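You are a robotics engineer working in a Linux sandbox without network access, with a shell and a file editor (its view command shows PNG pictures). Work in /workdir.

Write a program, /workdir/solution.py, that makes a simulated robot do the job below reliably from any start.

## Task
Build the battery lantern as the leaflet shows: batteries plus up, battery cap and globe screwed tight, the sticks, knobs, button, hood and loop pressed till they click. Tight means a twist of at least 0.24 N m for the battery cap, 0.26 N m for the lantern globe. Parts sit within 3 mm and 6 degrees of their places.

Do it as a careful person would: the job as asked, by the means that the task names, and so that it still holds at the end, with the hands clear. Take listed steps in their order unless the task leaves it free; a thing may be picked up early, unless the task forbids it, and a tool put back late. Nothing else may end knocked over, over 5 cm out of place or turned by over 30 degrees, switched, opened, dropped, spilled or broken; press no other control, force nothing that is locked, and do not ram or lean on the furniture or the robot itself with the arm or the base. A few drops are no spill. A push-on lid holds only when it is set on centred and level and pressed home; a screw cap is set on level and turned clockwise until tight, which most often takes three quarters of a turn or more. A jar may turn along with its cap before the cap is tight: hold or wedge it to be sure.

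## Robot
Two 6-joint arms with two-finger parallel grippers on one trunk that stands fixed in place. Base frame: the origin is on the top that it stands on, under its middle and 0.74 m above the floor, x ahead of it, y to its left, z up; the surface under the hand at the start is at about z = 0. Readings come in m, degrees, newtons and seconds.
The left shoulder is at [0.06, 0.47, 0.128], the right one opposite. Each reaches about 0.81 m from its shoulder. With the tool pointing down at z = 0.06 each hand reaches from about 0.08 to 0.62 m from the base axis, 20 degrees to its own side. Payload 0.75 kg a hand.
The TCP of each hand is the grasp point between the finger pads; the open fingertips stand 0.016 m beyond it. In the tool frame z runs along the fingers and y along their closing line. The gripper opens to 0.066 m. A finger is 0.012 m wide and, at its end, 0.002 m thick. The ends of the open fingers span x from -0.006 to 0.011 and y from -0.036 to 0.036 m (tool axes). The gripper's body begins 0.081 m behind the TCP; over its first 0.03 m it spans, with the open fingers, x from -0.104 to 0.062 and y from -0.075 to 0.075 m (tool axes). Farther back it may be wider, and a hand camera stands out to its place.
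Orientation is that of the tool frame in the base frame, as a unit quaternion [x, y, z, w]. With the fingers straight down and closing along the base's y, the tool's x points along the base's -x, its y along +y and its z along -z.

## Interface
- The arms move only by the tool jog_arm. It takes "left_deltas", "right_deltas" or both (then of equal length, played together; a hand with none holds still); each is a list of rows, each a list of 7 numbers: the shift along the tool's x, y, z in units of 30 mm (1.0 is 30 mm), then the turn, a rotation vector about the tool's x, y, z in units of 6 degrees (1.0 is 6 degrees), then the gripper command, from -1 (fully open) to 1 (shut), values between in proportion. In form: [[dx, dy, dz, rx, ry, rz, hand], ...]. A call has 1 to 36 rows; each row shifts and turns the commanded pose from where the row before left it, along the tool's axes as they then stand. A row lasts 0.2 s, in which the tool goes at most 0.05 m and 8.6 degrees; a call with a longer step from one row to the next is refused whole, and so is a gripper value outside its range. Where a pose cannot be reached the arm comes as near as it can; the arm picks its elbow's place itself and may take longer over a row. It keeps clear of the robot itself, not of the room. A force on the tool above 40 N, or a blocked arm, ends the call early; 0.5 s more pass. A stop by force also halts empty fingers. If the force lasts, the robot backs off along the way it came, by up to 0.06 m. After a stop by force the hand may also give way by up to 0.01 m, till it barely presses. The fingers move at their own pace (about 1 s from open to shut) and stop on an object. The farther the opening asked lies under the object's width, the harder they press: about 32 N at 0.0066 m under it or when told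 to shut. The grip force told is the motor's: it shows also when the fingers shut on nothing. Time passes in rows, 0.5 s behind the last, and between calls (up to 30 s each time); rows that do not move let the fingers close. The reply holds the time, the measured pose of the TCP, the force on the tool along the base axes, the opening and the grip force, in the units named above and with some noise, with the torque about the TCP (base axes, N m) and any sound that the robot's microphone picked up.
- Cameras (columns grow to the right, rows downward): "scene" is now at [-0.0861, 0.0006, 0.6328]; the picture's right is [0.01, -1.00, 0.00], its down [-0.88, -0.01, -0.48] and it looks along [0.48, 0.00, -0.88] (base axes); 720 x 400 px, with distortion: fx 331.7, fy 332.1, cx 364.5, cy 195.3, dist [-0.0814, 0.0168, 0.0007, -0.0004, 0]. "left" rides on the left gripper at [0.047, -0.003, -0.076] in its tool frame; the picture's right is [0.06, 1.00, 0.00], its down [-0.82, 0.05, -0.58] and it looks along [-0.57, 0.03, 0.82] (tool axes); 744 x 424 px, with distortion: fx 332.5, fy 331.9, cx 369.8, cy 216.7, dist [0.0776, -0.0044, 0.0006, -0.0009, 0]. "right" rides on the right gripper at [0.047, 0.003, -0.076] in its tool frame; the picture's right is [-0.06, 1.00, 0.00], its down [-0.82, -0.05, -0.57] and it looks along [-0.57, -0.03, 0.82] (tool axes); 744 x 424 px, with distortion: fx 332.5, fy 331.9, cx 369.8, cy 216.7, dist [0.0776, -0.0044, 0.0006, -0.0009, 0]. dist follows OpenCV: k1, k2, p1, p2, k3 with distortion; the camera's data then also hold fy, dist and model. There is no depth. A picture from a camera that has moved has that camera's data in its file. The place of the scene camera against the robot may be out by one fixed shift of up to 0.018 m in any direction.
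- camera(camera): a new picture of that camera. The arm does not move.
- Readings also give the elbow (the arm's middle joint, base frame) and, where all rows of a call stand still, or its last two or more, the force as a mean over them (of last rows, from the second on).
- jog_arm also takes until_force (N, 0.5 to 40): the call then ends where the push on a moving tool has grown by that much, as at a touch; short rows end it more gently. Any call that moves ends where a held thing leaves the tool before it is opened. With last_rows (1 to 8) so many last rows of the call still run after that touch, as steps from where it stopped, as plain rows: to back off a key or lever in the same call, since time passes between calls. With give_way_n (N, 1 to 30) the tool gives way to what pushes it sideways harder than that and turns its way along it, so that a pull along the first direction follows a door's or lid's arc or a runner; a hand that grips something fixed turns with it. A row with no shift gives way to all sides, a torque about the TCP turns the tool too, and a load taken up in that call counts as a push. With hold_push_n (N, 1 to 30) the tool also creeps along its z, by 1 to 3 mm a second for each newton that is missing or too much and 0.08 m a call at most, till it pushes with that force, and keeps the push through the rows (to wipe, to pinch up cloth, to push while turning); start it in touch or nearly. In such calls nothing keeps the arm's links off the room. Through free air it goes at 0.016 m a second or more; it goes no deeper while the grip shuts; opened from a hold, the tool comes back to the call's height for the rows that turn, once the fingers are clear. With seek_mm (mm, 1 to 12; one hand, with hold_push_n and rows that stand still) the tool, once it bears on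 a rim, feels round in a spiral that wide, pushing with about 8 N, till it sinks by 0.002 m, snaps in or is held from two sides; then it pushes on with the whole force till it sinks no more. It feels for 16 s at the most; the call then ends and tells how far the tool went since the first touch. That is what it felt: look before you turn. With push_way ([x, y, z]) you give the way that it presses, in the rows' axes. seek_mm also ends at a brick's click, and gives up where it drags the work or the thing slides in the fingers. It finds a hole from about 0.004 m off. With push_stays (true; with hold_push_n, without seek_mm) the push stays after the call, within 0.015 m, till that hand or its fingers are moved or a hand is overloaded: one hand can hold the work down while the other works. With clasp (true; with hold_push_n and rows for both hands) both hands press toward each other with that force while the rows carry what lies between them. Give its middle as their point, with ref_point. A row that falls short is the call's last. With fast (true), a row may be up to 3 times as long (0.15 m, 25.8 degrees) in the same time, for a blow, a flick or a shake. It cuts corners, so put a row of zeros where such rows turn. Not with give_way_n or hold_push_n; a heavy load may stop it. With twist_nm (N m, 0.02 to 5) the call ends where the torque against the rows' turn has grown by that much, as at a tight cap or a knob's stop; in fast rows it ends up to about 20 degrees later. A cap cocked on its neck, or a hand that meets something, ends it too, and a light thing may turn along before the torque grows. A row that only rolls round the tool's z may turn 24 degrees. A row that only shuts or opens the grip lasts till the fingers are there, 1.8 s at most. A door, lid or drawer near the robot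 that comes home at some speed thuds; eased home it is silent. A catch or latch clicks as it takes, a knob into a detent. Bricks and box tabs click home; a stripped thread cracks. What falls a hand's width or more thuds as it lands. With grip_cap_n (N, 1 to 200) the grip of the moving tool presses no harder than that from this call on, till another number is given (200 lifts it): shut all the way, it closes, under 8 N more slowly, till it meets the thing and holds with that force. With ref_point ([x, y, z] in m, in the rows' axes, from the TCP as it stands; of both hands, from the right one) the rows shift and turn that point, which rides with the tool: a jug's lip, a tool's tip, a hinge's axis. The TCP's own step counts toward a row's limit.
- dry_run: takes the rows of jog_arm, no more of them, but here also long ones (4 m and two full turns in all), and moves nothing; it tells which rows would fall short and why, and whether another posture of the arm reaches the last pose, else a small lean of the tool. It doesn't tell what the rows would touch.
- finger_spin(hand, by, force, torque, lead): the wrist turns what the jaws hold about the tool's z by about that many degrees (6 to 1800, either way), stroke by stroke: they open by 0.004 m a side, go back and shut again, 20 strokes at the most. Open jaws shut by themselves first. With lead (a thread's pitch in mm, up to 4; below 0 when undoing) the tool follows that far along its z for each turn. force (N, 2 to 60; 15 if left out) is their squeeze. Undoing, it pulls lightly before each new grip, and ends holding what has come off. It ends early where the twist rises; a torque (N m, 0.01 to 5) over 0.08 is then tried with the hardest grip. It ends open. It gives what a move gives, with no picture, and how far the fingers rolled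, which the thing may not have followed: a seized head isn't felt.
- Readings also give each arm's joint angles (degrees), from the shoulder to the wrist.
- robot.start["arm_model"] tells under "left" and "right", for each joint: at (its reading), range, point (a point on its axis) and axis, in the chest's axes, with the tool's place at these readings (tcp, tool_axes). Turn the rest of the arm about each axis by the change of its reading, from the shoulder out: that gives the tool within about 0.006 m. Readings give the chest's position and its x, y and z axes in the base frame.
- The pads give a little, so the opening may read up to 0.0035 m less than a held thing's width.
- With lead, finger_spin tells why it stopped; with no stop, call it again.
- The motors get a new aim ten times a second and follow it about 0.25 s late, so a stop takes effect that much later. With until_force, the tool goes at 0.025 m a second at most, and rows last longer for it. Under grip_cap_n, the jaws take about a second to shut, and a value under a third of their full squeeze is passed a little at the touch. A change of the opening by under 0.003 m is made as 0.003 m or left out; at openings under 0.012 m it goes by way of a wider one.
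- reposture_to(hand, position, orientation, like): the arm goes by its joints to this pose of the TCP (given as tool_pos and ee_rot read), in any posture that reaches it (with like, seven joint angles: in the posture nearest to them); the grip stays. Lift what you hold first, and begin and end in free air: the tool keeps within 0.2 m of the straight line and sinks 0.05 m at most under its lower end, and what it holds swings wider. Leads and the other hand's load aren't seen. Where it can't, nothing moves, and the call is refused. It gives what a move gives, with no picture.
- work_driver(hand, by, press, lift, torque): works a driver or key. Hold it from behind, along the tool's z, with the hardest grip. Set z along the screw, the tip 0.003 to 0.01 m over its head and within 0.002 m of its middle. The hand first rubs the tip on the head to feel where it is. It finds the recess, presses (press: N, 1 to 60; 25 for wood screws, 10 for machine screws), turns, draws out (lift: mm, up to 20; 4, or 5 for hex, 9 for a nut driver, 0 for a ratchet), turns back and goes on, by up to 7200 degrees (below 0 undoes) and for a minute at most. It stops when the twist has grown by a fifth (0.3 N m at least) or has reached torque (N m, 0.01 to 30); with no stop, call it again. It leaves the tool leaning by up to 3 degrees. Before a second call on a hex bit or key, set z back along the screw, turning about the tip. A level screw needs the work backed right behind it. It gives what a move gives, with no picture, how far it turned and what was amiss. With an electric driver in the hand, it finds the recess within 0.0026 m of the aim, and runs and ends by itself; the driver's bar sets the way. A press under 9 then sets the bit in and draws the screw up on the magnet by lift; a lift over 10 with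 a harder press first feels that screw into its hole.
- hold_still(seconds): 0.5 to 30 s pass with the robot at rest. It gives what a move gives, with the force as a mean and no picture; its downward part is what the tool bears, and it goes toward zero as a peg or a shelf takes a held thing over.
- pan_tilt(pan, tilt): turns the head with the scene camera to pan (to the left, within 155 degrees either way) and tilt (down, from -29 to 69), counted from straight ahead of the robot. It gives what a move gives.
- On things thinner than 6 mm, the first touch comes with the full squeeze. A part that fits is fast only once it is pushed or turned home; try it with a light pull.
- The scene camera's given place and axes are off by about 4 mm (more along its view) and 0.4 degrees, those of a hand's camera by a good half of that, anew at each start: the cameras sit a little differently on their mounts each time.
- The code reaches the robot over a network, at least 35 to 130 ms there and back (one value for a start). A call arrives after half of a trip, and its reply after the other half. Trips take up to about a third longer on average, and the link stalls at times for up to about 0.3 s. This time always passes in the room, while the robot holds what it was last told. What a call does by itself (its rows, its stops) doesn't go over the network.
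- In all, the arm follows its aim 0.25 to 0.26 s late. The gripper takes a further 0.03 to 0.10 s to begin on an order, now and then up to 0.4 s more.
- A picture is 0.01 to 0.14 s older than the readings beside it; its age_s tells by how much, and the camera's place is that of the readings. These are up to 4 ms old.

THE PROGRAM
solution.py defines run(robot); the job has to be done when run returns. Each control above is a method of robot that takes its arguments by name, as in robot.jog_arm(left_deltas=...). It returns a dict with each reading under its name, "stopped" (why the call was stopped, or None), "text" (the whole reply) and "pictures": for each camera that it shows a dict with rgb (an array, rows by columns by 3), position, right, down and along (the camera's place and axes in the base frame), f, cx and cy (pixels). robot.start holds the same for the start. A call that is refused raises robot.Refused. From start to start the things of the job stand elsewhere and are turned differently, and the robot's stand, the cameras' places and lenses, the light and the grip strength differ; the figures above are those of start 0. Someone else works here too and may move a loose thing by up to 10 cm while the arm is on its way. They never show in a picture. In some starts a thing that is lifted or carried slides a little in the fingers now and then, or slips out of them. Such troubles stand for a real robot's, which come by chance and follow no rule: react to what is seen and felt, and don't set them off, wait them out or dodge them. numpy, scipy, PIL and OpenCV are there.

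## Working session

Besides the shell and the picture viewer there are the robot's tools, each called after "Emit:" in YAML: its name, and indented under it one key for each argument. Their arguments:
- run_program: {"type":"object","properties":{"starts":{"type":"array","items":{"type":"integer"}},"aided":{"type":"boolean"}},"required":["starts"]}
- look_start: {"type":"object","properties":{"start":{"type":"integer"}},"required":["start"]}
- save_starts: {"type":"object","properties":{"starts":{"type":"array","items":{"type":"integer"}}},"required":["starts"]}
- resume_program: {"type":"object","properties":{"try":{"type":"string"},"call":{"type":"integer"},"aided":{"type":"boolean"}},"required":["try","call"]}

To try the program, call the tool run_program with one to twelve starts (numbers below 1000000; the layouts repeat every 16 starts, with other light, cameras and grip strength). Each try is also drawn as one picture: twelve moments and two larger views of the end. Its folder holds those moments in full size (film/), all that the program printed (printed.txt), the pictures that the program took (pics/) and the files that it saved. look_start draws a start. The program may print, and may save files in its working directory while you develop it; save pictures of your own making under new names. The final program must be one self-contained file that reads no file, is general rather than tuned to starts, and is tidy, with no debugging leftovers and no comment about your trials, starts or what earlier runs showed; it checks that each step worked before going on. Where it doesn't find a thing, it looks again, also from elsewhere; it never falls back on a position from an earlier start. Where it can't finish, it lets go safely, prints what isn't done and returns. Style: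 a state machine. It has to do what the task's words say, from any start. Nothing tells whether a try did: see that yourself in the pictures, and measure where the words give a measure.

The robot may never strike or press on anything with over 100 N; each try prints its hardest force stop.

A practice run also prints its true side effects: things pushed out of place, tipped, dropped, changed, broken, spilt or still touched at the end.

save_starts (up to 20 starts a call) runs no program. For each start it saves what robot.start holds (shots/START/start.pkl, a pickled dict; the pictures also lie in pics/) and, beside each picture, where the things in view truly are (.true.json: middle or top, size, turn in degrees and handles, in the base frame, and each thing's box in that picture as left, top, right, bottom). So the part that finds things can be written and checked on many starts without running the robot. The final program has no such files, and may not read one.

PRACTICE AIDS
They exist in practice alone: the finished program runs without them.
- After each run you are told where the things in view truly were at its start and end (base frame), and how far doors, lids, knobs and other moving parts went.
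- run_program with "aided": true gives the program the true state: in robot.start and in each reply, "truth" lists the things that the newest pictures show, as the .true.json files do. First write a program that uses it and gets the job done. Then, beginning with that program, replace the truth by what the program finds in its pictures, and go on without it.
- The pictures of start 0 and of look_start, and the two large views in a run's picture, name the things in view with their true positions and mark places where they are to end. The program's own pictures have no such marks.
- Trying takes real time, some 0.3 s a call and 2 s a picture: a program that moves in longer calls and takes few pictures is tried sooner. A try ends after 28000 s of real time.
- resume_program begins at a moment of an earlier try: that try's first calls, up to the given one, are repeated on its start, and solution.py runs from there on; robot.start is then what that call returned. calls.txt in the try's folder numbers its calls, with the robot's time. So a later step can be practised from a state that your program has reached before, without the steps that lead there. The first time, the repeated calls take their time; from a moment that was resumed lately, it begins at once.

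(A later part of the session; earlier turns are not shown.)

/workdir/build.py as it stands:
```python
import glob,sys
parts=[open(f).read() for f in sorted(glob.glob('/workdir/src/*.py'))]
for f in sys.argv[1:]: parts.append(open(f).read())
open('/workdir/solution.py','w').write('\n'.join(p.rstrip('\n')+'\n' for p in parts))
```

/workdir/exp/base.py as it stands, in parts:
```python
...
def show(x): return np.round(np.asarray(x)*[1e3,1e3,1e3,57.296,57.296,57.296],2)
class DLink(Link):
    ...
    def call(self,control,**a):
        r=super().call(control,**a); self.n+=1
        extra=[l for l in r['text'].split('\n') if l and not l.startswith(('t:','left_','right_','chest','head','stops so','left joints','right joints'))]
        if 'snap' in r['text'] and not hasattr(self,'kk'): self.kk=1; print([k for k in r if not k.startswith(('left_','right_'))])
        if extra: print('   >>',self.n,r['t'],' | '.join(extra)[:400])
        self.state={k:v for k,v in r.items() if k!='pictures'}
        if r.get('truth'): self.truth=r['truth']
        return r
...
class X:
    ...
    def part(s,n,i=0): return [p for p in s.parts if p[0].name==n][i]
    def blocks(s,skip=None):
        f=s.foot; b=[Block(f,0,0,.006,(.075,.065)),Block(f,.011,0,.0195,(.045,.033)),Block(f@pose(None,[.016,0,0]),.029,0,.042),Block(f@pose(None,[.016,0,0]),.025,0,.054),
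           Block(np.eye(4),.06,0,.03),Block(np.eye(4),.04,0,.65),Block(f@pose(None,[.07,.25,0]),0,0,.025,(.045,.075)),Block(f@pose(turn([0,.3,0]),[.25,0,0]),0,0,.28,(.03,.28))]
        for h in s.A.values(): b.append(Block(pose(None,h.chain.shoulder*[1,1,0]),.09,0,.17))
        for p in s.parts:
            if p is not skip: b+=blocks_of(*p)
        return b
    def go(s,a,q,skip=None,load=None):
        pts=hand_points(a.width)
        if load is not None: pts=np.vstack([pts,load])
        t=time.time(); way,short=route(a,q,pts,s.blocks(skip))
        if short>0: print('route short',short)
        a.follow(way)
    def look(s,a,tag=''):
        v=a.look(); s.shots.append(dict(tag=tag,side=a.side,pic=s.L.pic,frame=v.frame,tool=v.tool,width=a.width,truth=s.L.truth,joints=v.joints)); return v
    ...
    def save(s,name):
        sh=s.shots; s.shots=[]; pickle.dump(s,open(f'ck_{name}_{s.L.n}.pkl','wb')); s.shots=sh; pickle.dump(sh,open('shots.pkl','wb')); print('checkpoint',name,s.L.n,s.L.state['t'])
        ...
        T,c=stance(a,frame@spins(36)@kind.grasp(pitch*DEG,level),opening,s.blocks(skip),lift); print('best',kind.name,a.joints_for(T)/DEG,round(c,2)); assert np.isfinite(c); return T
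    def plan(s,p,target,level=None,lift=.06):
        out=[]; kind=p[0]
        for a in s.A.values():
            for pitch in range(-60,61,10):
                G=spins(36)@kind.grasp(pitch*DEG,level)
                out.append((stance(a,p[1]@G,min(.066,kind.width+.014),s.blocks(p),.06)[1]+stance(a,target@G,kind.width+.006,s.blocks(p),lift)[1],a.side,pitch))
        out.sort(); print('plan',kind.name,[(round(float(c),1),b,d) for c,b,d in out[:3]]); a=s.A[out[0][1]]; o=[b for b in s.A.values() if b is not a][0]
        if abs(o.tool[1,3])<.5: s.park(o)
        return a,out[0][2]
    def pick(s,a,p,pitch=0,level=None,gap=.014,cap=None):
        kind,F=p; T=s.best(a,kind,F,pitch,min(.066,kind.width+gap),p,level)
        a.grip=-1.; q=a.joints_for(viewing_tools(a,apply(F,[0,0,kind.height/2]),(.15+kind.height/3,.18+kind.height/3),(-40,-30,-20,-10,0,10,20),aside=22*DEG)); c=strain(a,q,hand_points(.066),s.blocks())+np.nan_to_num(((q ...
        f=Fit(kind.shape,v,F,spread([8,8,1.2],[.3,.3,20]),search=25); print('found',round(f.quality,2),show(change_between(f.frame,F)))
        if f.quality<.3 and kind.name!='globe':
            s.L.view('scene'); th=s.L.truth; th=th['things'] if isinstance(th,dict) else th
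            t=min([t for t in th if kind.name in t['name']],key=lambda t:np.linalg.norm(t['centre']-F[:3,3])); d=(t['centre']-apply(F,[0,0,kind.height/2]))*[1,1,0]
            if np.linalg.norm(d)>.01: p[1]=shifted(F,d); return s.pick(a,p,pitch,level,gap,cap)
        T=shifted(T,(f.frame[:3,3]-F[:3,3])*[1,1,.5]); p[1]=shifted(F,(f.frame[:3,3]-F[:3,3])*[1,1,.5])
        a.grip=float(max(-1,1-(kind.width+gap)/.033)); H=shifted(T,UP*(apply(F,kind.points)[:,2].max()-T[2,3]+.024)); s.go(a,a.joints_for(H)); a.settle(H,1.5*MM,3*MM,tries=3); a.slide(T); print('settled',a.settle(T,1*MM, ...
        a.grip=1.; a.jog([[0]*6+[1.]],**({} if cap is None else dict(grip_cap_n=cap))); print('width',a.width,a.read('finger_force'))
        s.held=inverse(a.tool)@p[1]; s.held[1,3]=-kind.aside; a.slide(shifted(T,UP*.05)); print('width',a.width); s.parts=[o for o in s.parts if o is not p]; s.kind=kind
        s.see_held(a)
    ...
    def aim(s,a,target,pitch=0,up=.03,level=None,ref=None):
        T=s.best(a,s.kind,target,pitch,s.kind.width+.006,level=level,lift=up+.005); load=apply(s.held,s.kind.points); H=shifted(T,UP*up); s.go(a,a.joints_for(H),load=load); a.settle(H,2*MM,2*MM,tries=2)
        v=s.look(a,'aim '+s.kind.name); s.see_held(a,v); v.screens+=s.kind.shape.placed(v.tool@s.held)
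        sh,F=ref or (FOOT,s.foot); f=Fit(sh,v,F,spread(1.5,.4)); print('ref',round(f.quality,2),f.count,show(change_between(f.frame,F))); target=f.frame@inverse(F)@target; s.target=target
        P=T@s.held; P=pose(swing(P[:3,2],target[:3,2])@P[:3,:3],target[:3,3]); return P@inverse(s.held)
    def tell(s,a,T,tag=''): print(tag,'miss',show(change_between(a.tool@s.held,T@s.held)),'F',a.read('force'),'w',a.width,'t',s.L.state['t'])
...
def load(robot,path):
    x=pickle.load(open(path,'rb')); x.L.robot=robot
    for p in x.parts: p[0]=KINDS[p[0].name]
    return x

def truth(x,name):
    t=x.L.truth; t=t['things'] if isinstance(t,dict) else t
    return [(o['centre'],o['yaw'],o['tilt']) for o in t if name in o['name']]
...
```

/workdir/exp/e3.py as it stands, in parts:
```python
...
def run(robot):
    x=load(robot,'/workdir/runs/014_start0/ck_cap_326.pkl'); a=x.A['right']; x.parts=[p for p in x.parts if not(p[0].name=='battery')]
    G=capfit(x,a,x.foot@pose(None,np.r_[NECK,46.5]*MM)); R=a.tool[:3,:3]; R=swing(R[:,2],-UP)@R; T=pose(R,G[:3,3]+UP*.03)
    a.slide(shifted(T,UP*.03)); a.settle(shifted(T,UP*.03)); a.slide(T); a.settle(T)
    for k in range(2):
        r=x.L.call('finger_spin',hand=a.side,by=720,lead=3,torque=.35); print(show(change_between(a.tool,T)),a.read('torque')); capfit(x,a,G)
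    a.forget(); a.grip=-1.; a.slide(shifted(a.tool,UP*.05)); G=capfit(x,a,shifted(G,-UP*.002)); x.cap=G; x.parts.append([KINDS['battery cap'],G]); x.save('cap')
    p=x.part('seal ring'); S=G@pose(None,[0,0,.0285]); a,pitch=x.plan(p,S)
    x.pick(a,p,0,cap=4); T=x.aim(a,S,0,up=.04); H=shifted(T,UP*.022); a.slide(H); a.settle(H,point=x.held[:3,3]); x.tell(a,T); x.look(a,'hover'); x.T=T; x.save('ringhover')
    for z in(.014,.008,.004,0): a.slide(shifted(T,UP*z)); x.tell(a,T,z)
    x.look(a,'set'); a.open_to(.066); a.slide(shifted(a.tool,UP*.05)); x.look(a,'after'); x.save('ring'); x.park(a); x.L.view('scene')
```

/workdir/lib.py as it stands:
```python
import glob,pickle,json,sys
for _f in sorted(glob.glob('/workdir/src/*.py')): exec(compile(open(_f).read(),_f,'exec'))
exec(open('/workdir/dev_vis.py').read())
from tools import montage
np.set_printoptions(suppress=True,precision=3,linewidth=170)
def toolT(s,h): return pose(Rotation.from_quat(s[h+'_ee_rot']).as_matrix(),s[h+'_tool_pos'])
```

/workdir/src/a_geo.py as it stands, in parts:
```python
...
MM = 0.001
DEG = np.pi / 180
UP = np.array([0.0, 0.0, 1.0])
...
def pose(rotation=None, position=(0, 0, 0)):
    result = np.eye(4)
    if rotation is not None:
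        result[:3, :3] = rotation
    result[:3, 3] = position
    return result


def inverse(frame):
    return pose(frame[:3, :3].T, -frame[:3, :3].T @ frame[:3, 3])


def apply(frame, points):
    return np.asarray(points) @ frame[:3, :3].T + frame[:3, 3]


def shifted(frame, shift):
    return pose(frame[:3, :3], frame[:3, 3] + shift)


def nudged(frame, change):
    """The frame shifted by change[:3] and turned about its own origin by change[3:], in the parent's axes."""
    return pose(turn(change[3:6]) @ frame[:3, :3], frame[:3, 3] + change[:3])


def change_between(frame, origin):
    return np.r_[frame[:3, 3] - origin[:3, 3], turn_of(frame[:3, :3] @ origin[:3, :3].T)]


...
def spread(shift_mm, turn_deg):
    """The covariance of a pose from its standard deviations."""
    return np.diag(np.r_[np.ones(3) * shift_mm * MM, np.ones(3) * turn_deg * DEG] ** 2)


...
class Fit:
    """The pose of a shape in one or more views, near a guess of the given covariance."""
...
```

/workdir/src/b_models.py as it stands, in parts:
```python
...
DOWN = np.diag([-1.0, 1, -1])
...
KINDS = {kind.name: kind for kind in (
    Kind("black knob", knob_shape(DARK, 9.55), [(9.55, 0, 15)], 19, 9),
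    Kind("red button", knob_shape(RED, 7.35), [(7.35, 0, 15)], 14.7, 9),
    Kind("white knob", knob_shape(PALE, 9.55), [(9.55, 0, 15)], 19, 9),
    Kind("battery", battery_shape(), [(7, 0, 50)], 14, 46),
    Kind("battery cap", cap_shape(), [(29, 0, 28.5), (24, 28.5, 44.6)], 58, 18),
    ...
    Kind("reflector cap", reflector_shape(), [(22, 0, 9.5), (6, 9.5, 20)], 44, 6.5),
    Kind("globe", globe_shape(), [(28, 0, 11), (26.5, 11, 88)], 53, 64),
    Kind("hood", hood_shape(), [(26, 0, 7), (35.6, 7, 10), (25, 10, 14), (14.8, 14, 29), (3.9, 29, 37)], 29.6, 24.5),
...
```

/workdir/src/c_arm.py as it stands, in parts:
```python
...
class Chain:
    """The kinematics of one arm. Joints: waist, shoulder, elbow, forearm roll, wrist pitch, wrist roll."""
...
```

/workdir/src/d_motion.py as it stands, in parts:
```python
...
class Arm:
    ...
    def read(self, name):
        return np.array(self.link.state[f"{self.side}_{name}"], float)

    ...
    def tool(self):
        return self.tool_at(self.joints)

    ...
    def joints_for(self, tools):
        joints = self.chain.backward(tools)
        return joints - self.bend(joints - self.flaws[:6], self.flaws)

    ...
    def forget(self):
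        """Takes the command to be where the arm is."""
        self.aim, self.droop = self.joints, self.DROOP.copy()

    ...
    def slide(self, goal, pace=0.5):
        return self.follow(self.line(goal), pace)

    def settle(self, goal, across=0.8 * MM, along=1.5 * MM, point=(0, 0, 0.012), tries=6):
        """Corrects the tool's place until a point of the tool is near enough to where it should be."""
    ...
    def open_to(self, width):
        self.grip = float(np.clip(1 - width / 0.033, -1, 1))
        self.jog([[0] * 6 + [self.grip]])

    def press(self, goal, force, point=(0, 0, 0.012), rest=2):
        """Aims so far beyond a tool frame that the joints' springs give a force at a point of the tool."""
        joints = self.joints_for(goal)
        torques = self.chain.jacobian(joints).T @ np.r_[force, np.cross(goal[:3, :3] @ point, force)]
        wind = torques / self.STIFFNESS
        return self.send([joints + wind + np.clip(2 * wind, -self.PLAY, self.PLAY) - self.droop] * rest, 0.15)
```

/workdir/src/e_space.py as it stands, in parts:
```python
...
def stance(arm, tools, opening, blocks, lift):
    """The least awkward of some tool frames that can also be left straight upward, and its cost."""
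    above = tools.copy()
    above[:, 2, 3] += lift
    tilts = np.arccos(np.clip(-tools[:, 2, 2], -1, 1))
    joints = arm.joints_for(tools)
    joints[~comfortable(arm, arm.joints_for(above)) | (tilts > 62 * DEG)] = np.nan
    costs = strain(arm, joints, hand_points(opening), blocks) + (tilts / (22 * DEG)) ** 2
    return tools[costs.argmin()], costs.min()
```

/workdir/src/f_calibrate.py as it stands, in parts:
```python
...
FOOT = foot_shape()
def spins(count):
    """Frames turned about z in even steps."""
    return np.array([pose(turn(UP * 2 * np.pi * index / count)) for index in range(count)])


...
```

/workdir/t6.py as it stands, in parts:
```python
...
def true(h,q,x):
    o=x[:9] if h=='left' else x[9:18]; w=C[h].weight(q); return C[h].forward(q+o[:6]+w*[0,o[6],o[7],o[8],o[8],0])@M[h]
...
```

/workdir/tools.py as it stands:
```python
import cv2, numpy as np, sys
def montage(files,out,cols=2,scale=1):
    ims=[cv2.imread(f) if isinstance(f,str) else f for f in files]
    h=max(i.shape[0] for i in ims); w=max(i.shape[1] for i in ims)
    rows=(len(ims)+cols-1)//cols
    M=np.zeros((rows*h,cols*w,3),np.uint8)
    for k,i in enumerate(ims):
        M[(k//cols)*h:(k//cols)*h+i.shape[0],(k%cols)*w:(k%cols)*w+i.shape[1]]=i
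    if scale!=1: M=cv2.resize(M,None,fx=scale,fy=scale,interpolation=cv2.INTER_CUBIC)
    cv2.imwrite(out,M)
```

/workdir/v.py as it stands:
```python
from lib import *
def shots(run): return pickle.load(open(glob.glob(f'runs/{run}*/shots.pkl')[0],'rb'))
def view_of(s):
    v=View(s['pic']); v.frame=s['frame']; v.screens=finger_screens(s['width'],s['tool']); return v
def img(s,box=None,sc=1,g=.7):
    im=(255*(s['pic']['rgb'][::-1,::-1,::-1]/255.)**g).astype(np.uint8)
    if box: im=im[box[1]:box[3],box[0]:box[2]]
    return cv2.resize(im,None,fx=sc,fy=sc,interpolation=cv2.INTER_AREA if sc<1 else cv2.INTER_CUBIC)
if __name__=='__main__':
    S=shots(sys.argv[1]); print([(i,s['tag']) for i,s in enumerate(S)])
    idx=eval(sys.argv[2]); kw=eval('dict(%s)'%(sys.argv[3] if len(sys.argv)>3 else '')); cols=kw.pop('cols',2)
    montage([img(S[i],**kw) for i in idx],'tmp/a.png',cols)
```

View /workdir/tmp/a.png

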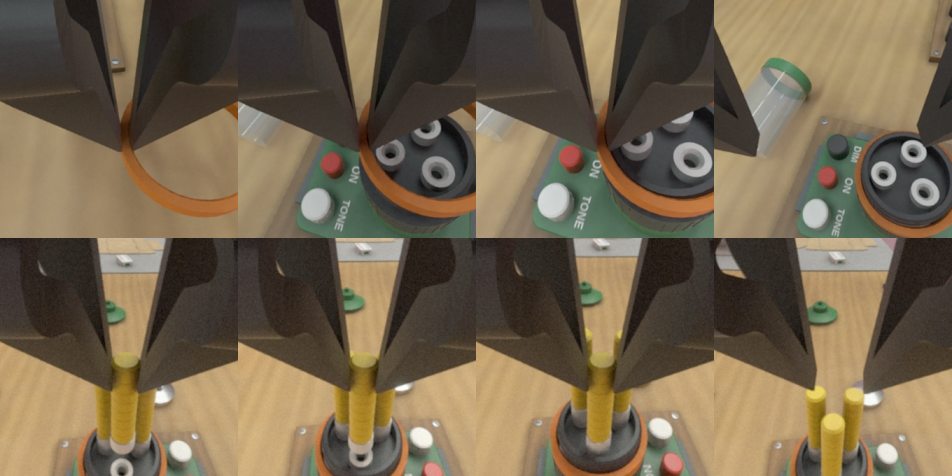

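```bash
cd /workdir
cat > t20.py <<'E'
from lib import *
for i in range(16):
    st=pickle.load(open(f'shots/{i}/start.pkl','rb')); th=json.load(open(f'shots/{i}/pics/000_scene.true.json'))['things']
    f=[t for t in th if t['name']=='lantern foot'][0]['centre']; ch={h:Chain(st,h) for h in('left','right')}
    d={h:np.hypot(f[0]+.016-c.shoulder[0],f[1]-c.shoulder[1]) for h,c in ch.items()}
    g=[(t['centre'][:2],t['yaw']) for t in th if t['name']=='lantern globe']; l=[(t['centre'][:2],t['yaw']) for t in th if t['name']=='carry loop']
    print(i,f[:2],{h:round(v,3) for h,v in d.items()},ch['left'].shoulder,g,l)
print(ch['left'].upper,ch['left'].fore,ch['left'].hand,ch['left'].crook/DEG)
E
python t20.py
```

```text
0 [0.315, -0.03] {'left': np.float64(0.569), 'right': np.float64(0.517)} [0.06  0.47  0.128] [([0.189, 0.02], -8.0)] [([0.088, 0.31], 2.0)]
1 [0.215, -0.03] {'left': np.float64(0.528), 'right': np.float64(0.472)} [0.06  0.47  0.128] [([0.237, -0.23], -124.0)] [([0.13, -0.109], 76.0)]
2 [0.315, 0.07] {'left': np.float64(0.483), 'right': np.float64(0.604)} [0.06  0.47  0.128] [([0.197, 0.077], -36.0)] [([0.305, 0.202], 148.0)]
3 [0.315, -0.03] {'left': np.float64(0.569), 'right': np.float64(0.517)} [0.06  0.47  0.128] [([0.129, 0.01], 143.0)] [([0.457, 0.081], -43.0)]
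4 [0.315, 0.07] {'left': np.float64(0.483), 'right': np.float64(0.604)} [0.06  0.47  0.128] [([0.33, -0.24], -153.0)] [([0.503, 0.296], 135.0)]
5 [0.265, 0.02] {'left': np.float64(0.501), 'right': np.float64(0.537)} [0.06  0.47  0.128] [([0.342, -0.124], 67.0)] [([0.223, 0.358], -4.0)]
6 [0.315, -0.13] {'left': np.float64(0.658), 'right': np.float64(0.435)} [0.06  0.47  0.128] [([0.383, -0.542], 177.0)] [([0.166, 0.208], -89.0)]
7 [0.315, -0.03] {'left': np.float64(0.569), 'right': np.float64(0.517)} [0.06  0.47  0.128] [([0.433, -0.116], -138.0)] [([0.192, 0.051], -70.0)]Traceback (most recent call last):
  File "/workdir/t20.py", line 4, in <module>
    f=[t for t in th if t['name']=='lantern foot'][0]['centre']; ch={h:Chain(st,h) for h in('left','right')}
      ~~~~~~~~~~~~~~~~~~~~~~~~~~~~~~~~~~~~~~~~~~~~^^^
IndexError: list index out of range
```

```bash
cd /workdir && cat > t20.py <<'E'
from lib import *
for i in range(16):
    st=pickle.load(open(f'shots/{i}/start.pkl','rb')); th=sum([json.load(open(f'shots/{i}/pics/000_{c}.true.json'))['things'] for c in('scene','left','right')],[])
    f=[t for t in th if t['name']=='lantern foot']; ch={h:Chain(st,h) for h in('left','right')}
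    if f: f=f[0]['centre']
    else: s=min(t['centre'] for t in th if t['name']=='led stick'); f=[s[0]-.092,s[1]-.202]
    d={h:round(float(np.hypot(f[0]+.016-c.shoulder[0],f[1]-c.shoulder[1])),3) for h,c in ch.items()}
    g=[(t['centre'][:2],t['yaw']) for t in th if t['name']=='lantern globe'][:1]; l=[(t['centre'][:2],t['yaw']) for t in th if t['name']=='carry loop'][:1]
    if i>7: print(i,f[:2],d,g,l)
print(ch['left'].upper,ch['left'].fore,ch['left'].hand,ch['left'].crook/DEG)
E
python t20.py
```

```text
8 [0.265, 0.01999999999999999] {'left': 0.501, 'right': 0.538} [([0.108, 0.112], -40.0)] [([0.293, 0.14], -157.0)]
9 [0.215, -0.18000000000000002] {'left': 0.672, 'right': 0.337} [([0.246, -0.318], 120.0)] [([0.248, 0.217], 58.0)]
10 [0.315, -0.03] {'left': 0.569, 'right': 0.517} [([0.297, -0.163], 139.0)] [([0.341, 0.047], 69.0)]
11 [0.265, -0.13] {'left': 0.64, 'right': 0.405} [([0.119, -0.018], 11.0)] [([0.231, 0.021], 22.0)]
12 [0.215, -0.08000000000000002] {'left': 0.576, 'right': 0.426} [([0.319, -0.114], 177.0)] [([0.053, 0.285], 141.0)]
13 [0.31499999999999995, 0.07] {'left': 0.483, 'right': 0.604} [([0.15, -0.293], 87.0)] [([0.246, 0.301], -42.0)]
14 [0.315, -0.13] {'left': 0.658, 'right': 0.435} [([0.293, -0.032], 69.0)] [([0.101, -0.056], 0.0)]
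15 [0.315, -0.03] {'left': 0.569, 'right': 0.517} [([0.349, -0.151], 144.0)] [([0.187, 0.324], 112.0)]
0.30593085820165306 0.29996279769331397 0.19975472459994534 11.223701722067098
```

```bash
cd /workdir && python - <<'E'
s=open('src/e_space.py').read()
s=s.replace("| (tilts > 62 * DEG)] = np.nan","| (tilts > 92 * DEG) | (abs(tools[:, 2, 1]) > 0.06)] = np.nan")
open('src/e_space.py','w').write(s)
s=open('exp/base.py').read()
s=s.replace("def plan(s,p,target,level=None,lift=.06):","def plan(s,p,target,level=None,lift=.06,pitches=range(-60,61,10)):").replace("for pitch in range(-60,61,10):","for pitch in pitches:")
s=s.replace("f=Fit(kind.shape,v,F,spread([8,8,1.2],[.3,.3,20]),search=25);","ly=F[2,2]<.5; f=Fit(kind.shape,v,F,spread([8,8,1.2],[1,1,10] if ly else [.3,.3,20]),search=25);")
s=s.replace("T=shifted(T,(f.frame[:3,3]-F[:3,3])*[1,1,.5]); p[1]=shifted(F,(f.frame[:3,3]-F[:3,3])*[1,1,.5])","p[1]=nudged(F,change_between(f.frame,F)*[1,1,.5,0,0,ly]); T=p[1]@inverse(F)@T")
s=s.replace("s.held[1,3]=-kind.aside;","s.held[1,3]-=apply(s.held,UP*(level or kind.level))[1]+kind.aside;")
open('exp/base.py','w').write(s)
E
cat > exp/e5.py <<'E'
def pressing(x,a,T,c,forces):
    for F in forces:
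        a.press(T,-F*UP,point=c); x.tell(a,T,F)
        if 'snap' in x.L.state['text']: return True
def run(robot):
    x=load(robot,'/workdir/runs/016_start0/ck_stick_462.pkl'); G=x.cap; CAP=KINDS['battery cap'].shape
    p=x.part('reflector cap'); S=G@pose(None,[0,0,.103]); a,pitch=x.plan(p,S,lift=.03)
    x.pick(a,p,pitch); T=x.aim(a,S,pitch,up=.02,ref=(CAP,G)); c=x.held[:3,3]
    H=shifted(T,UP*.005); a.slide(H); a.settle(H,point=c); x.tell(a,T); x.look(a,'hover')
    for z in (0,-.003,-.006): a.slide(shifted(T,UP*z)); x.tell(a,T,z)
    x.look(a,'set'); a.open_to(.06); a.forget(); a.slide(shifted(a.tool,UP*.03)); x.look(a,'after'); print(truth(x,'reflector')); x.parts.append([p[0],S]); x.save('reflector')
    p=x.part('globe'); S=G@pose(None,[0,0,.0445]); a,pitch=x.plan(p,S,lift=.09,pitches=(35,40,45,50,55,60,-45,-50,-55))
    x.pick(a,p,pitch); T=x.aim(a,S,pitch,up=.085,ref=(CAP,G)); c=x.held[:3,3]; x.T=T; x.save('globehover')
    for z in (.085,.06,.03,.008):
        H=shifted(T,UP*z); a.slide(H); a.settle(H,1.2*MM,3*MM,point=c); x.tell(a,T,z)
    x.look(a,'hover')
    for z in (0,-.004,-.008): a.slide(shifted(T,UP*z)); x.tell(a,T,z)
    x.look(a,'set'); a.open_to(.066); a.forget(); a.slide(shifted(a.tool,UP*.045)); x.look(a,'after'); print(truth(x,'globe')); x.parts.append([p[0],S]); x.save('globeset')
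E
python build.py exp/base.py exp/e5.py
```

```text
(no output)
```

Emit:
resume_program:
  try: "runs/016_start0"
  call: 462
  aided: true

```text
start 0: the program ran to its end; ended at 800 s after 53 calls; force stops 0; side effects: none; picture: runs/017_start0/film.png
truly, at the start (base frame, m): battery middle [0.265, 0.136, 0.025], turned -92.0 degrees; battery middle [0.117, 0.061, 0.025], turned 13.0 degrees; battery middle [0.287, 0.203, 0.025], turned -106.0 degrees; seal ring middle [0.407, -0.18, 0.004], turned -34.0 degrees; reflector cap middle [0.273, -0.155, 0.01], turned -167.0 degrees; battery cap middle [0.121, -0.089, 0.023], turned -106.0 degrees; led stick middle [0.407, 0.268, 0.044], turned -90.0 degrees; led stick middle [0.407, 0.22, 0.044], turned -90.0 degrees; led stick middle [0.407, 0.172, 0.044], turned -90.0 degrees; lantern globe middle [0.189, 0.02, 0.028], turned -8.0 degrees; lantern hood middle [0.329, -0.369, 0.019], turned 7.0 degrees; carry loop middle [0.088, 0.31, 0.006], turned 2.0 degrees; black knob middle [0.153, 0.135, 0.008], turned 168.0 degrees; red button middle [0.344, 0.369, 0.008], turned -72.0 degrees; white knob middle [0.334, 0.102, 0.008], turned 27.0 degrees; lantern foot middle [0.315, -0.03, 0.03], turned -90.0 degrees
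truly, at the end (base frame, m): seal ring middle [0.331, -0.03, 0.079], turned -8.0 degrees; reflector cap middle [0.33, -0.029, 0.151], turned -159.0 degrees; battery cap middle [0.331, -0.03, 0.069], turned -128.0 degrees; led stick middle [0.319, -0.034, 0.116], turned -119.0 degrees; led stick middle [0.341, -0.037, 0.116], turned -57.0 degrees; led stick middle [0.333, -0.017, 0.116], turned -146.0 degrees; lantern globe middle [0.331, -0.03, 0.133], turned -129.0 degrees; lantern hood middle [0.329, -0.369, 0.019], turned 7.0 degrees; carry loop middle [0.088, 0.31, 0.006], turned 2.0 degrees; black knob middle [0.274, -0.003, 0.028], turned -163.0 degrees; red button middle [0.275, -0.031, 0.028], turned -67.0 degrees; white knob middle [0.275, -0.059, 0.028], turned 13.0 degrees; lantern foot middle [0.315, -0.03, 0.03], turned -89.0 degrees; lantern leaflet middle [0.573, 0.037, 0.133], turned -90.0 degrees; insert leaflet middle [0.564, 0.77, 0.133], turned -90.0 degrees
truly, parts that move: brown kit box left side turns from 90 (shut) to 0 (open) degrees: -0 at the start, -0 to -0 on the way, -0 at the end; brown kit box left back ear turns from 90 (shut) to 0 (open) degrees: 0 at the start, 0 to 0 on the way, 0 at the end
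plan reflector cap [(4.5, 'right', 0), (6.1, 'right', 10), (inf, 'left', -60)]
best reflector cap [ 56.62  16.19 110.71  -2.19  53.17  15.82] 4.23
found 0.93 [ 2.66  1.94 -0.42 -0.05 -0.02  0.  ]
settled True [-0.13 -0.08 -0.43  0.02  0.2  -0.27]
width 0.0427 31.5
width 0.0427
held 0.81 91 [ 0.41 -0.02  0.33  0.05  0.45 -0.39] [ 3.42 -0.04 18.51]
best reflector cap [59.1  35.62 48.38 -2.41 96.2   9.31] 0.22
held 0.83 91 [ 0.09  0.02 -0.03  0.    0.15 -0.03] [ 3.52 -0.02 18.47]
ref 0.42 186 [ 0.25 -0.88  0.21  0.36 -0.57 -0.02]
 miss [ 0.92 -0.36  4.95  0.05 -0.11 -0.13] F [-0.4 -1.5 -0.8] w 0.0427 t 758.5
0 miss [ 0.56 -0.18  3.73 -0.01 -0.26 -0.14] F [ 0.2 -1.3 -0.9] w 0.0427 t 759.8
-0.003 miss [-0.23  0.43 -2.63  0.   -0.   -0.08] F [-1.6 -3.  -2. ] w 0.0427 t 760.9
-0.006 miss [ 0.65  2.04 -6.25  0.35 -0.22 -0.11] F [0.4 1.2 0.8] w 0.0427 t 762.1
[([0.33, -0.029, 0.151], -158.0, 0)]
checkpoint reflector 490 764.7
plan globe [(8.9, 'right', 55), (9.4, 'right', 60), (9.6, 'right', -55)]
best globe [ 73.49  15.93 114.87  18.17  15.59 -24.34] 2.55
found 0.41 [ 1.43 -1.41  1.94 -2.06  0.26  0.92]
settled True [-0.77 -0.26  0.77  0.01  0.1   0.04]
width 0.055 32.3
width 0.055
held 0.37 280 [-2.21  0.31  0.39 -0.    0.29 -0.08] [-50.42   0.29  50.09]
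best globe [39.95 38.39 61.27 50.79 94.82 77.75] 6.39
held 0.46 280 [-0.02  0.09  0.28 -0.    0.03 -0.12] [-50.44   0.38  50.37]
ref 0.23 309 [ 0.35 -0.16  0.61  0.09  0.08  0.06]
checkpoint globehover 503 788.0
0.085 miss [ 0.11 -0.1  84.67 -0.01  0.18 -0.25] F [ 1.5 -0.2 -0.7] w 0.055 t 789.4
0.06 miss [ 0.9  -0.56 57.53 -0.13  0.07  0.19] F [-0.2 -0.4 -0.9] w 0.055 t 790.7
0.03 miss [ 1.02 -0.39 31.09 -0.22  0.04 -0.15] F [-0.5 -0.4 -1.1] w 0.055 t 792.1
0.008 miss [ 0.16 -0.25  6.05 -0.15  0.11 -0.21] F [ 2.3  2.1 -0.1] w 0.055 t 793.5
0 miss [-0.24 -0.54  0.72  0.13 -0.17 -0.05] F [1.3 0.  0.1] w 0.055 t 794.7
-0.004 miss [ 0.78 -1.03 -0.33  0.12  0.1  -0.25] F [-2.  -1.2 -1.5] w 0.055 t 795.9
-0.008 miss [ 0.54 -0.84 -0.47  0.39  0.22 -0.08] F [ 0.1 -3.5  6.9] w 0.055 t 797.0
[([0.331, -0.03, 0.133], -129.0, 0)]
checkpoint globeset 515 799.8
```

```bash
cd /workdir && python v.py 017 "[1,3,5,6,8,9,10,11]" "box=(170,20,570,420),sc=0.65,cols=4"
```

```text
[(0, 'find reflector cap'), (1, 'held reflector cap'), (2, 'aim reflector cap'), (3, 'hover'), (4, 'set'), (5, 'after'), (6, 'find globe'), (7, 'held globe'), (8, 'aim globe'), (9, 'hover'), (10, 'set'), (11, 'after')]
```

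View /workdir/tmp/a.png

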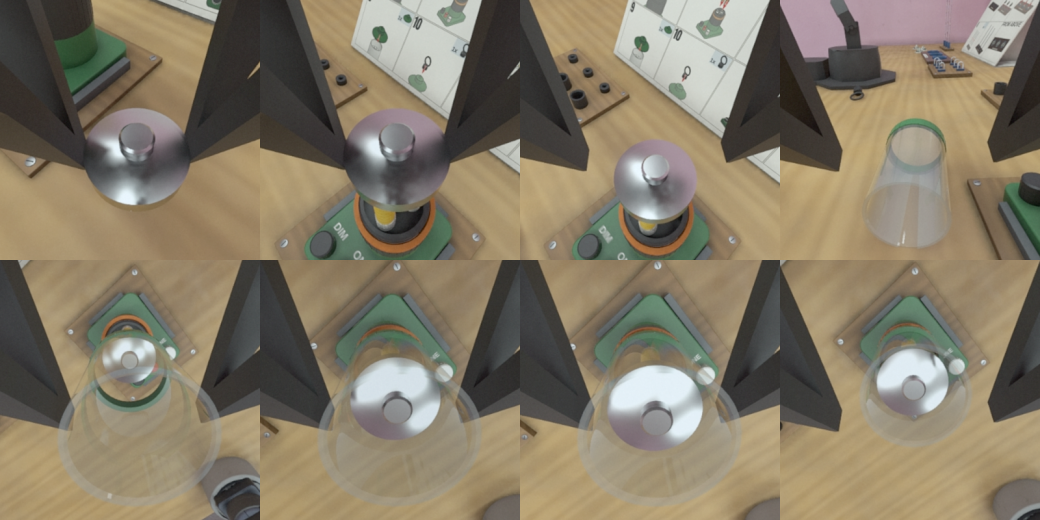

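```bash
cd /workdir
sed -i 's/\[(28, 0, 11), (26.5, 11, 88)\], 53, 64/[(28.3, 0, 88)], 56, 64/' src/b_models.py
cat > exp/e6.py <<'E'
def pressing(x,a,T,c,forces):
    for F in forces:
        a.press(T,-F*UP,point=c); x.tell(a,T,F)
        if 'snap' in x.L.state['text']: return True
def run(robot):
    x=load(robot,'/workdir/runs/017_start0/ck_globeset_515.pkl'); G=x.cap; CAP=KINDS['battery cap'].shape; a=x.A['right']
    x.part('reflector cap')[1]=G@pose(None,[0,0,.095]); p=x.part('globe'); p[1]=G@pose(None,[0,0,.043])
    T,c=stance(a,G@spins(36)@pose(DOWN,[0,0,.043+.08]),.066,x.blocks(p),.03); print(c,a.joints_for(T)/DEG)
    H=shifted(T,UP*.03); x.go(a,a.joints_for(H)); a.settle(H); x.look(a,'above'); a.slide(T); a.settle(T)
    for k in range(3):
        r=x.L.call('finger_spin',hand=a.side,by=900,lead=3,torque=.36); print(show(change_between(a.tool,T)),a.read('torque')); x.look(a,'spun'); print(truth(x,'globe'),truth(x,'battery cap'))
        if 'twist' in r['text'] and r['fingers rolled']<5: break
    a.forget(); a.grip=-1.; a.slide(shifted(a.tool,UP*.03)); x.look(a,'after'); p[1]=G@pose(None,[0,0,.0365]); x.save('globe')
    p=x.part('hood'); S=G@pose(None,[0,0,.1175]); a,pitch=x.plan(p,S,lift=.025)
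    x.pick(a,p,pitch); T=x.aim(a,S,pitch,up=.02,ref=(FOOT,x.foot)); c=x.held[:3,3]
    H=shifted(T,UP*.012); a.slide(H); a.settle(H,point=c); x.tell(a,T); x.look(a,'hover'); a.slide(shifted(T,UP*.002)); x.tell(a,T)
    pressing(x,a,T,c,(4,8,12,16,20,25,30)); a.press(T,0*UP,point=c); x.look(a,'set'); a.open_to(.05); a.forget(); a.slide(shifted(a.tool,UP*.025)); x.look(a,'after'); print(truth(x,'hood')); x.parts.append([p[0],S]); x.save('hood')
    p=x.part('carry loop'); S=G@pose(None,[0,0,.1175+.029]); a,pitch=x.plan(p,S,lift=.02,pitches=(60,70,80,90,-60,-70,-80,-90))
    x.pick(a,p,pitch,gap=.02); T=x.aim(a,S,pitch,up=.018,ref=(KINDS['hood'].shape,x.part('hood')[1])); c=x.held[:3,3]; x.T=T
    H=shifted(T,UP*.012); a.slide(H); a.settle(H,point=c); x.tell(a,T); x.look(a,'hover'); x.save('loophover'); a.slide(shifted(T,UP*.002)); x.tell(a,T)
    pressing(x,a,T,c,(2,3));a.press(T,0*UP,point=c); x.look(a,'set'); a.open_to(.05); a.forget(); a.slide(shifted(a.tool,-a.tool[:3,2]*.03+UP*.01)); x.look(a,'after'); print(truth(x,'loop')); x.parts.append([p[0],x.target]); x.save('loopset')
E
python build.py exp/base.py exp/e6.py
```

```text
(no output)
```

Emit:
resume_program:
  try: "runs/017_start0"
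  call: 515
  aided: true

```text
start 0: the program crashed; ended at 975 s after 60 calls; force stops 0; side effects: lan loop is still touched; picture: runs/018_start0/film.png
truly, at the start (base frame, m): battery middle [0.265, 0.136, 0.025], turned -92.0 degrees; battery middle [0.117, 0.061, 0.025], turned 13.0 degrees; battery middle [0.287, 0.203, 0.025], turned -106.0 degrees; seal ring middle [0.407, -0.18, 0.004], turned -34.0 degrees; reflector cap middle [0.273, -0.155, 0.01], turned -167.0 degrees; battery cap middle [0.121, -0.089, 0.023], turned -106.0 degrees; led stick middle [0.407, 0.268, 0.044], turned -90.0 degrees; led stick middle [0.407, 0.22, 0.044], turned -90.0 degrees; led stick middle [0.407, 0.172, 0.044], turned -90.0 degrees; lantern globe middle [0.189, 0.02, 0.028], turned -8.0 degrees; lantern hood middle [0.329, -0.369, 0.019], turned 7.0 degrees; carry loop middle [0.088, 0.31, 0.006], turned 2.0 degrees; black knob middle [0.153, 0.135, 0.008], turned 168.0 degrees; red button middle [0.344, 0.369, 0.008], turned -72.0 degrees; white knob middle [0.334, 0.102, 0.008], turned 27.0 degrees; lantern foot middle [0.315, -0.03, 0.03], turned -90.0 degrees
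truly, at the end (base frame, m): seal ring middle [0.332, -0.031, 0.079], turned -9.0 degrees; reflector cap middle [0.332, -0.028, 0.151], turned -152.0 degrees; battery cap middle [0.332, -0.031, 0.069], turned -129.0 degrees; led stick middle [0.32, -0.035, 0.116], turned -120.0 degrees; led stick middle [0.334, -0.018, 0.116], turned -147.0 degrees; lantern globe middle [0.332, -0.031, 0.127], turned -141.0 degrees; lantern hood middle [0.332, -0.031, 0.184], turned 42.0 degrees; carry loop middle [0.088, 0.309, 0.059], turned 3.0 degrees; black knob middle [0.275, -0.003, 0.028], turned -164.0 degrees; red button middle [0.276, -0.031, 0.028], turned -68.0 degrees; white knob middle [0.276, -0.059, 0.028], turned 12.0 degrees; led driver middle [0.265, -0.725, 0.009], turned -78.0 degrees; brown kit box left side middle [0.253, -0.859, 0.002], turned to -0.0 degrees (shut 90.0, open 0.0); brown kit box left back ear middle [0.338, -0.86, 0.002], turned to 0.0 degrees (shut 90.0, open 0.0); lantern foot middle [0.316, -0.031, 0.03], turned -90.0 degrees; brown kit box left front ear middle [0.166, -0.86, 0.002], turned to -0.0 degrees (shut 90.0, open 0.0)
truly, parts that move: brown kit box left side turns from 90 (shut) to 0 (open) degrees: -0 at the start, -0 to -0 on the way, -0 at the end; brown kit box left back ear turns from 90 (shut) to 0 (open) degrees: 0 at the start, 0 to 0 on the way, 0 at the end; brown kit box left front ear turns from 90 (shut) to 0 (open) degrees: -0 at the start, -0 to -0 on the way, -0 at the end
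85.44 -0.89] 0.21
held 0.61 156 [ 0.05  0.08  0.07  0.    0.04 -0.25] [ 7.14 -0.05 36.53]
ref 0.53 15 [ 0.14 -1.29 -0.29 -0.   -0.04  0.05]
 miss [-0.56 -0.18 13.49  0.05  0.19 -0.23] F [1. 1. 0.] w 0.0283 t 946.0
 miss [ 1.17 -0.01  2.06  0.18 -0.26 -0.3 ] F [0.3 1.2 0.6] w 0.0283 t 947.3
4 miss [ 0.76 -0.3   1.85  0.19 -0.26 -0.4 ] F [0.8 0.9 8.8] w 0.0283 t 948.6
8 miss [ 0.35 -0.37  1.88  0.23 -0.09 -0.45] F [ 1.2  0.7 10.6] w 0.0283 t 949.6
12 miss [ 0.35 -0.37  1.78  0.23 -0.09 -0.45] F [ 0.9  0.9 16. ] w 0.0283 t 950.5
16 miss [ 0.35 -0.57  1.78  0.23 -0.09 -0.45] F [ 0.8 -0.4 16.7] w 0.0283 t 951.5
20 miss [ 0.18 -0.7   1.68  0.18  0.01 -0.44] F [ 0.4 -0.4 19.5] w 0.0283 t 952.5
25 miss [ 0.18 -0.8   1.58  0.18  0.01 -0.44] F [ 1.4  2.5 22.2] w 0.0283 t 953.4
   >> 562 954.4 heard: snap
30 miss [ 0.62 -0.77  0.57  0.08 -0.05 -0.45] F [ 1.6  1.3 25.5] w 0.0283 t 954.4
[([0.332, -0.031, 0.184], 42.0, 0)]
checkpoint hood 567 958.9
plan carry loop [(inf, 'left', -90), (inf, 'left', -80), (inf, 'left', -70)]
best carry loop [-81.68 -12.51 149.09   1.01  55.92   5.63] 2.11
found 0.77 [-1.14  0.64 -0.96  0.12 -0.12  4.11]
settled True [ 0.64 -0.55 -0.42 -0.06 -0.19  0.2 ]
width 0.0166 32.6
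width 0.0166
held 0.56 72 [-0.1  -0.17 -0.34 -0.12 -2.2  -4.25] [10.38 -0.14 11.39]
best carry loop [nan nan nan nan nan nan] inf
Traceback (most recent call last):
  File "solution.py", line 1023, in run
    x.pick(a,p,pitch,gap=.02); T=x.aim(a,S,pitch,up=.018,ref=(KINDS['hood'].shape,x.part('hood')[1])); c=x.held[:3,3]; x.T=T
                                 ~~~~~^^^^^^^^^^^^^^^^^^^^^^^^^^^^^^^^^^^^^^^^^^^^^^^^^^^^^^^^^^^^^^^
  File "solution.py", line 983, in aim
    T=s.best(a,s.kind,target,pitch,s.kind.width+.006,level=level,lift=up+.005); load=apply(s.held,s.kind.points); H=shifted(T,UP*up); s.go(a,a.joints_for(H),load=load); a.settle(H,2*MM,2*MM,tries=2)
  File "solution.py", line 956, in best
    T,c=stance(a,frame@spins(36)@kind.grasp(pitch*DEG,level),opening,s.blocks(skip),lift); print('best',kind.name,a.joints_for(T)/DEG,round(c,2)); assert np.isfinite(c); return T
                                                                                                                                                          ~~~~~~~~~~~^^^
AssertionError
```

```bash
cd /workdir && head -26 runs/018_start0/printed.txt; python v.py 018 "[0,3,-6,-5,-4,-3,-2,-1]" "box=(170,20,570,420),sc=0.65,cols=4"
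```

```text
0.1781818407029743 [59.13 34.85 49.45 -2.41 95.91 -0.66]
   >> 528 898.9 fingers rolled: 737.0 | strokes: 7 | stopped: the twist at the wrist rose to the torque asked for
[  0.48  -1.39 -38.55  -1.17   0.45 -49.11] [-0.05  0.02  0.04]
[([0.331, -0.03, 0.127], -140.0, 0)] [([0.331, -0.03, 0.069], -128.0, 0)]
   >> 530 910.5 fingers rolled: 0.0 | strokes: 2 | stopped: the twist at the wrist rose to the torque asked for
[ -2.46  -1.88 -40.76  -1.8    0.33 -55.89] [ 0.04 -0.01 -0.04]
[([0.331, -0.03, 0.127], -140.0, 0)] [([0.331, -0.03, 0.069], -128.0, 0)]
checkpoint globe 533 912.1
plan hood [(0.4, 'right', -10), (0.9, 'right', 10), (1.6, 'right', -20)]
best hood [ 20.47  -6.28 137.76  -0.16  38.64  -5.82] 0.21
route short 0.009547239892859702
found 0.71 [ 2.8   1.04 -0.95 -0.05 -0.1   0.02]
settled False [ 0.44 -1.16 -0.49 -0.24  0.01 -0.08]
width 0.0283 32.6
width 0.0283
held 0.7 157 [ 0.28 -0.18  0.8   0.01 -0.18 -1.81] [ 7.09 -0.12 36.46]
best hood [58.89 26.18 58.61 -1.74 85.44 -0.89] 0.21
held 0.61 156 [ 0.05  0.08  0.07  0.    0.04 -0.25] [ 7.14 -0.05 36.53]
ref 0.53 15 [ 0.14 -1.29 -0.29 -0.   -0.04  0.05]
 miss [-0.56 -0.18 13.49  0.05  0.19 -0.23] F [1. 1. 0.] w 0.0283 t 946.0
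 miss [ 1.17 -0.01  2.06  0.18 -0.26 -0.3 ] F [0.3 1.2 0.6] w 0.0283 t 947.3
4 miss [ 0.76 -0.3   1.85  0.19 -0.26 -0.4 ] F [0.8 0.9 8.8] w 0.0283 t 948.6
8 miss [ 0.35 -0.37  1.88  0.23 -0.09 -0.45] F [ 1.2  0.7 10.6] w 0.0283 t 949.6
12 miss [ 0.35 -0.37  1.78  0.23 -0.09 -0.45] F [ 0.9  0.9 16. ] w 0.0283 t 950.5
16 miss [ 0.35 -0.57  1.78  0.23 -0.09 -0.45] F [ 0.8 -0.4 16.7] w 0.0283 t 951.5
20 miss [ 0.18 -0.7   1.68  0.18  0.01 -0.44] F [ 0.4 -0.4 19.5] w 0.0283 t 952.5
[(0, 'above'), (1, 'spun'), (2, 'spun'), (3, 'after'), (4, 'find hood'), (5, 'held hood'), (6, 'aim hood'), (7, 'hover'), (8, 'set'), (9, 'after')]
```

View /workdir/tmp/a.png

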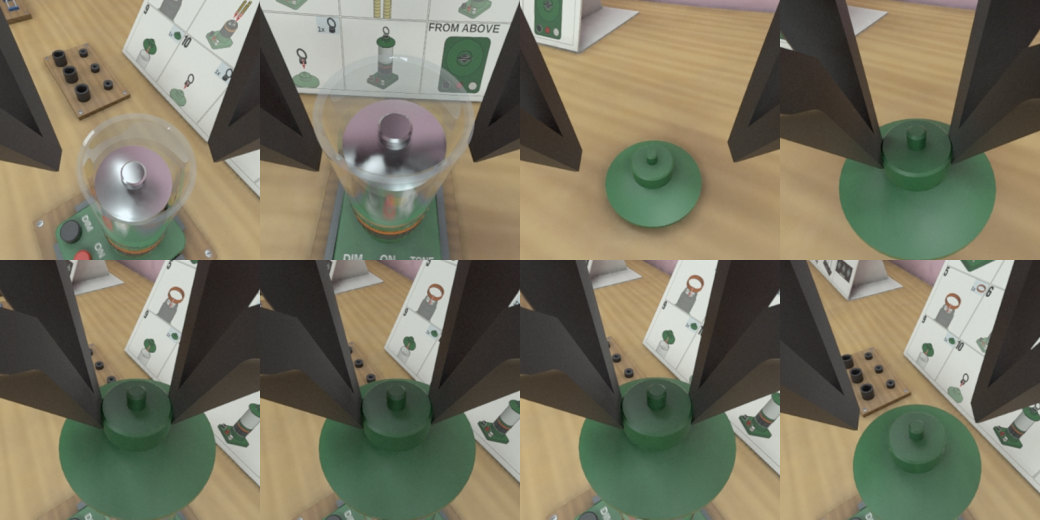

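```bash
cd /workdir
python - <<'E'
import json,collections
names=collections.defaultdict(list)
for i in range(16):
    th=sum([json.load(open(f'shots/{i}/pics/000_{c}.true.json'))['things'] for c in('scene','left','right')],[])
    s=min(t['centre'] for t in th if t['name']=='led stick'); f=[s[0]-.092,s[1]-.202]
    seen=set()
    for t in th:
        if t['name'] not in seen: names[t['name']].append((i,round(t['centre'][0]-f[0],3),round(t['centre'][1]-f[1],3),t['centre'][2],t['size'],t.get('yaw'),t.get('tilt'))); seen.add(t['name'])
for n,v in names.items():
    if n=='lantern leaflet': print(n,*v,sep='\n')
    elif n not in('battery','seal ring','reflector cap','battery cap','led stick','lantern globe','lantern hood','carry loop','black knob','red button','white knob','lantern foot'): print(n,len(v),v[0])
E
```

```text
wire loop 1 (8, 0.026, 0.511, 0.024, [0.002, 0.016, 0.025], -90.0, 3)
lantern leaflet
(9, 0.308, -0.01, 0.133, [0.42, 0.193, 0.265], -92.0, 0)
(12, 0.289, -0.002, 0.133, [0.42, 0.193, 0.265], -83.0, 0)
led driver 1 (13, -0.05, -0.695, 0.009, [0.074, 0.036, 0.018], -78.0, 0)
```

```bash
cd /workdir && python - <<'E'
import cv2
from tools import montage
montage([cv2.imread(f'shots/{i}/pics/000_scene.png') for i in (4,9,12,6)],'tmp/a.png',2)
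E
```

```text
(no output)
```

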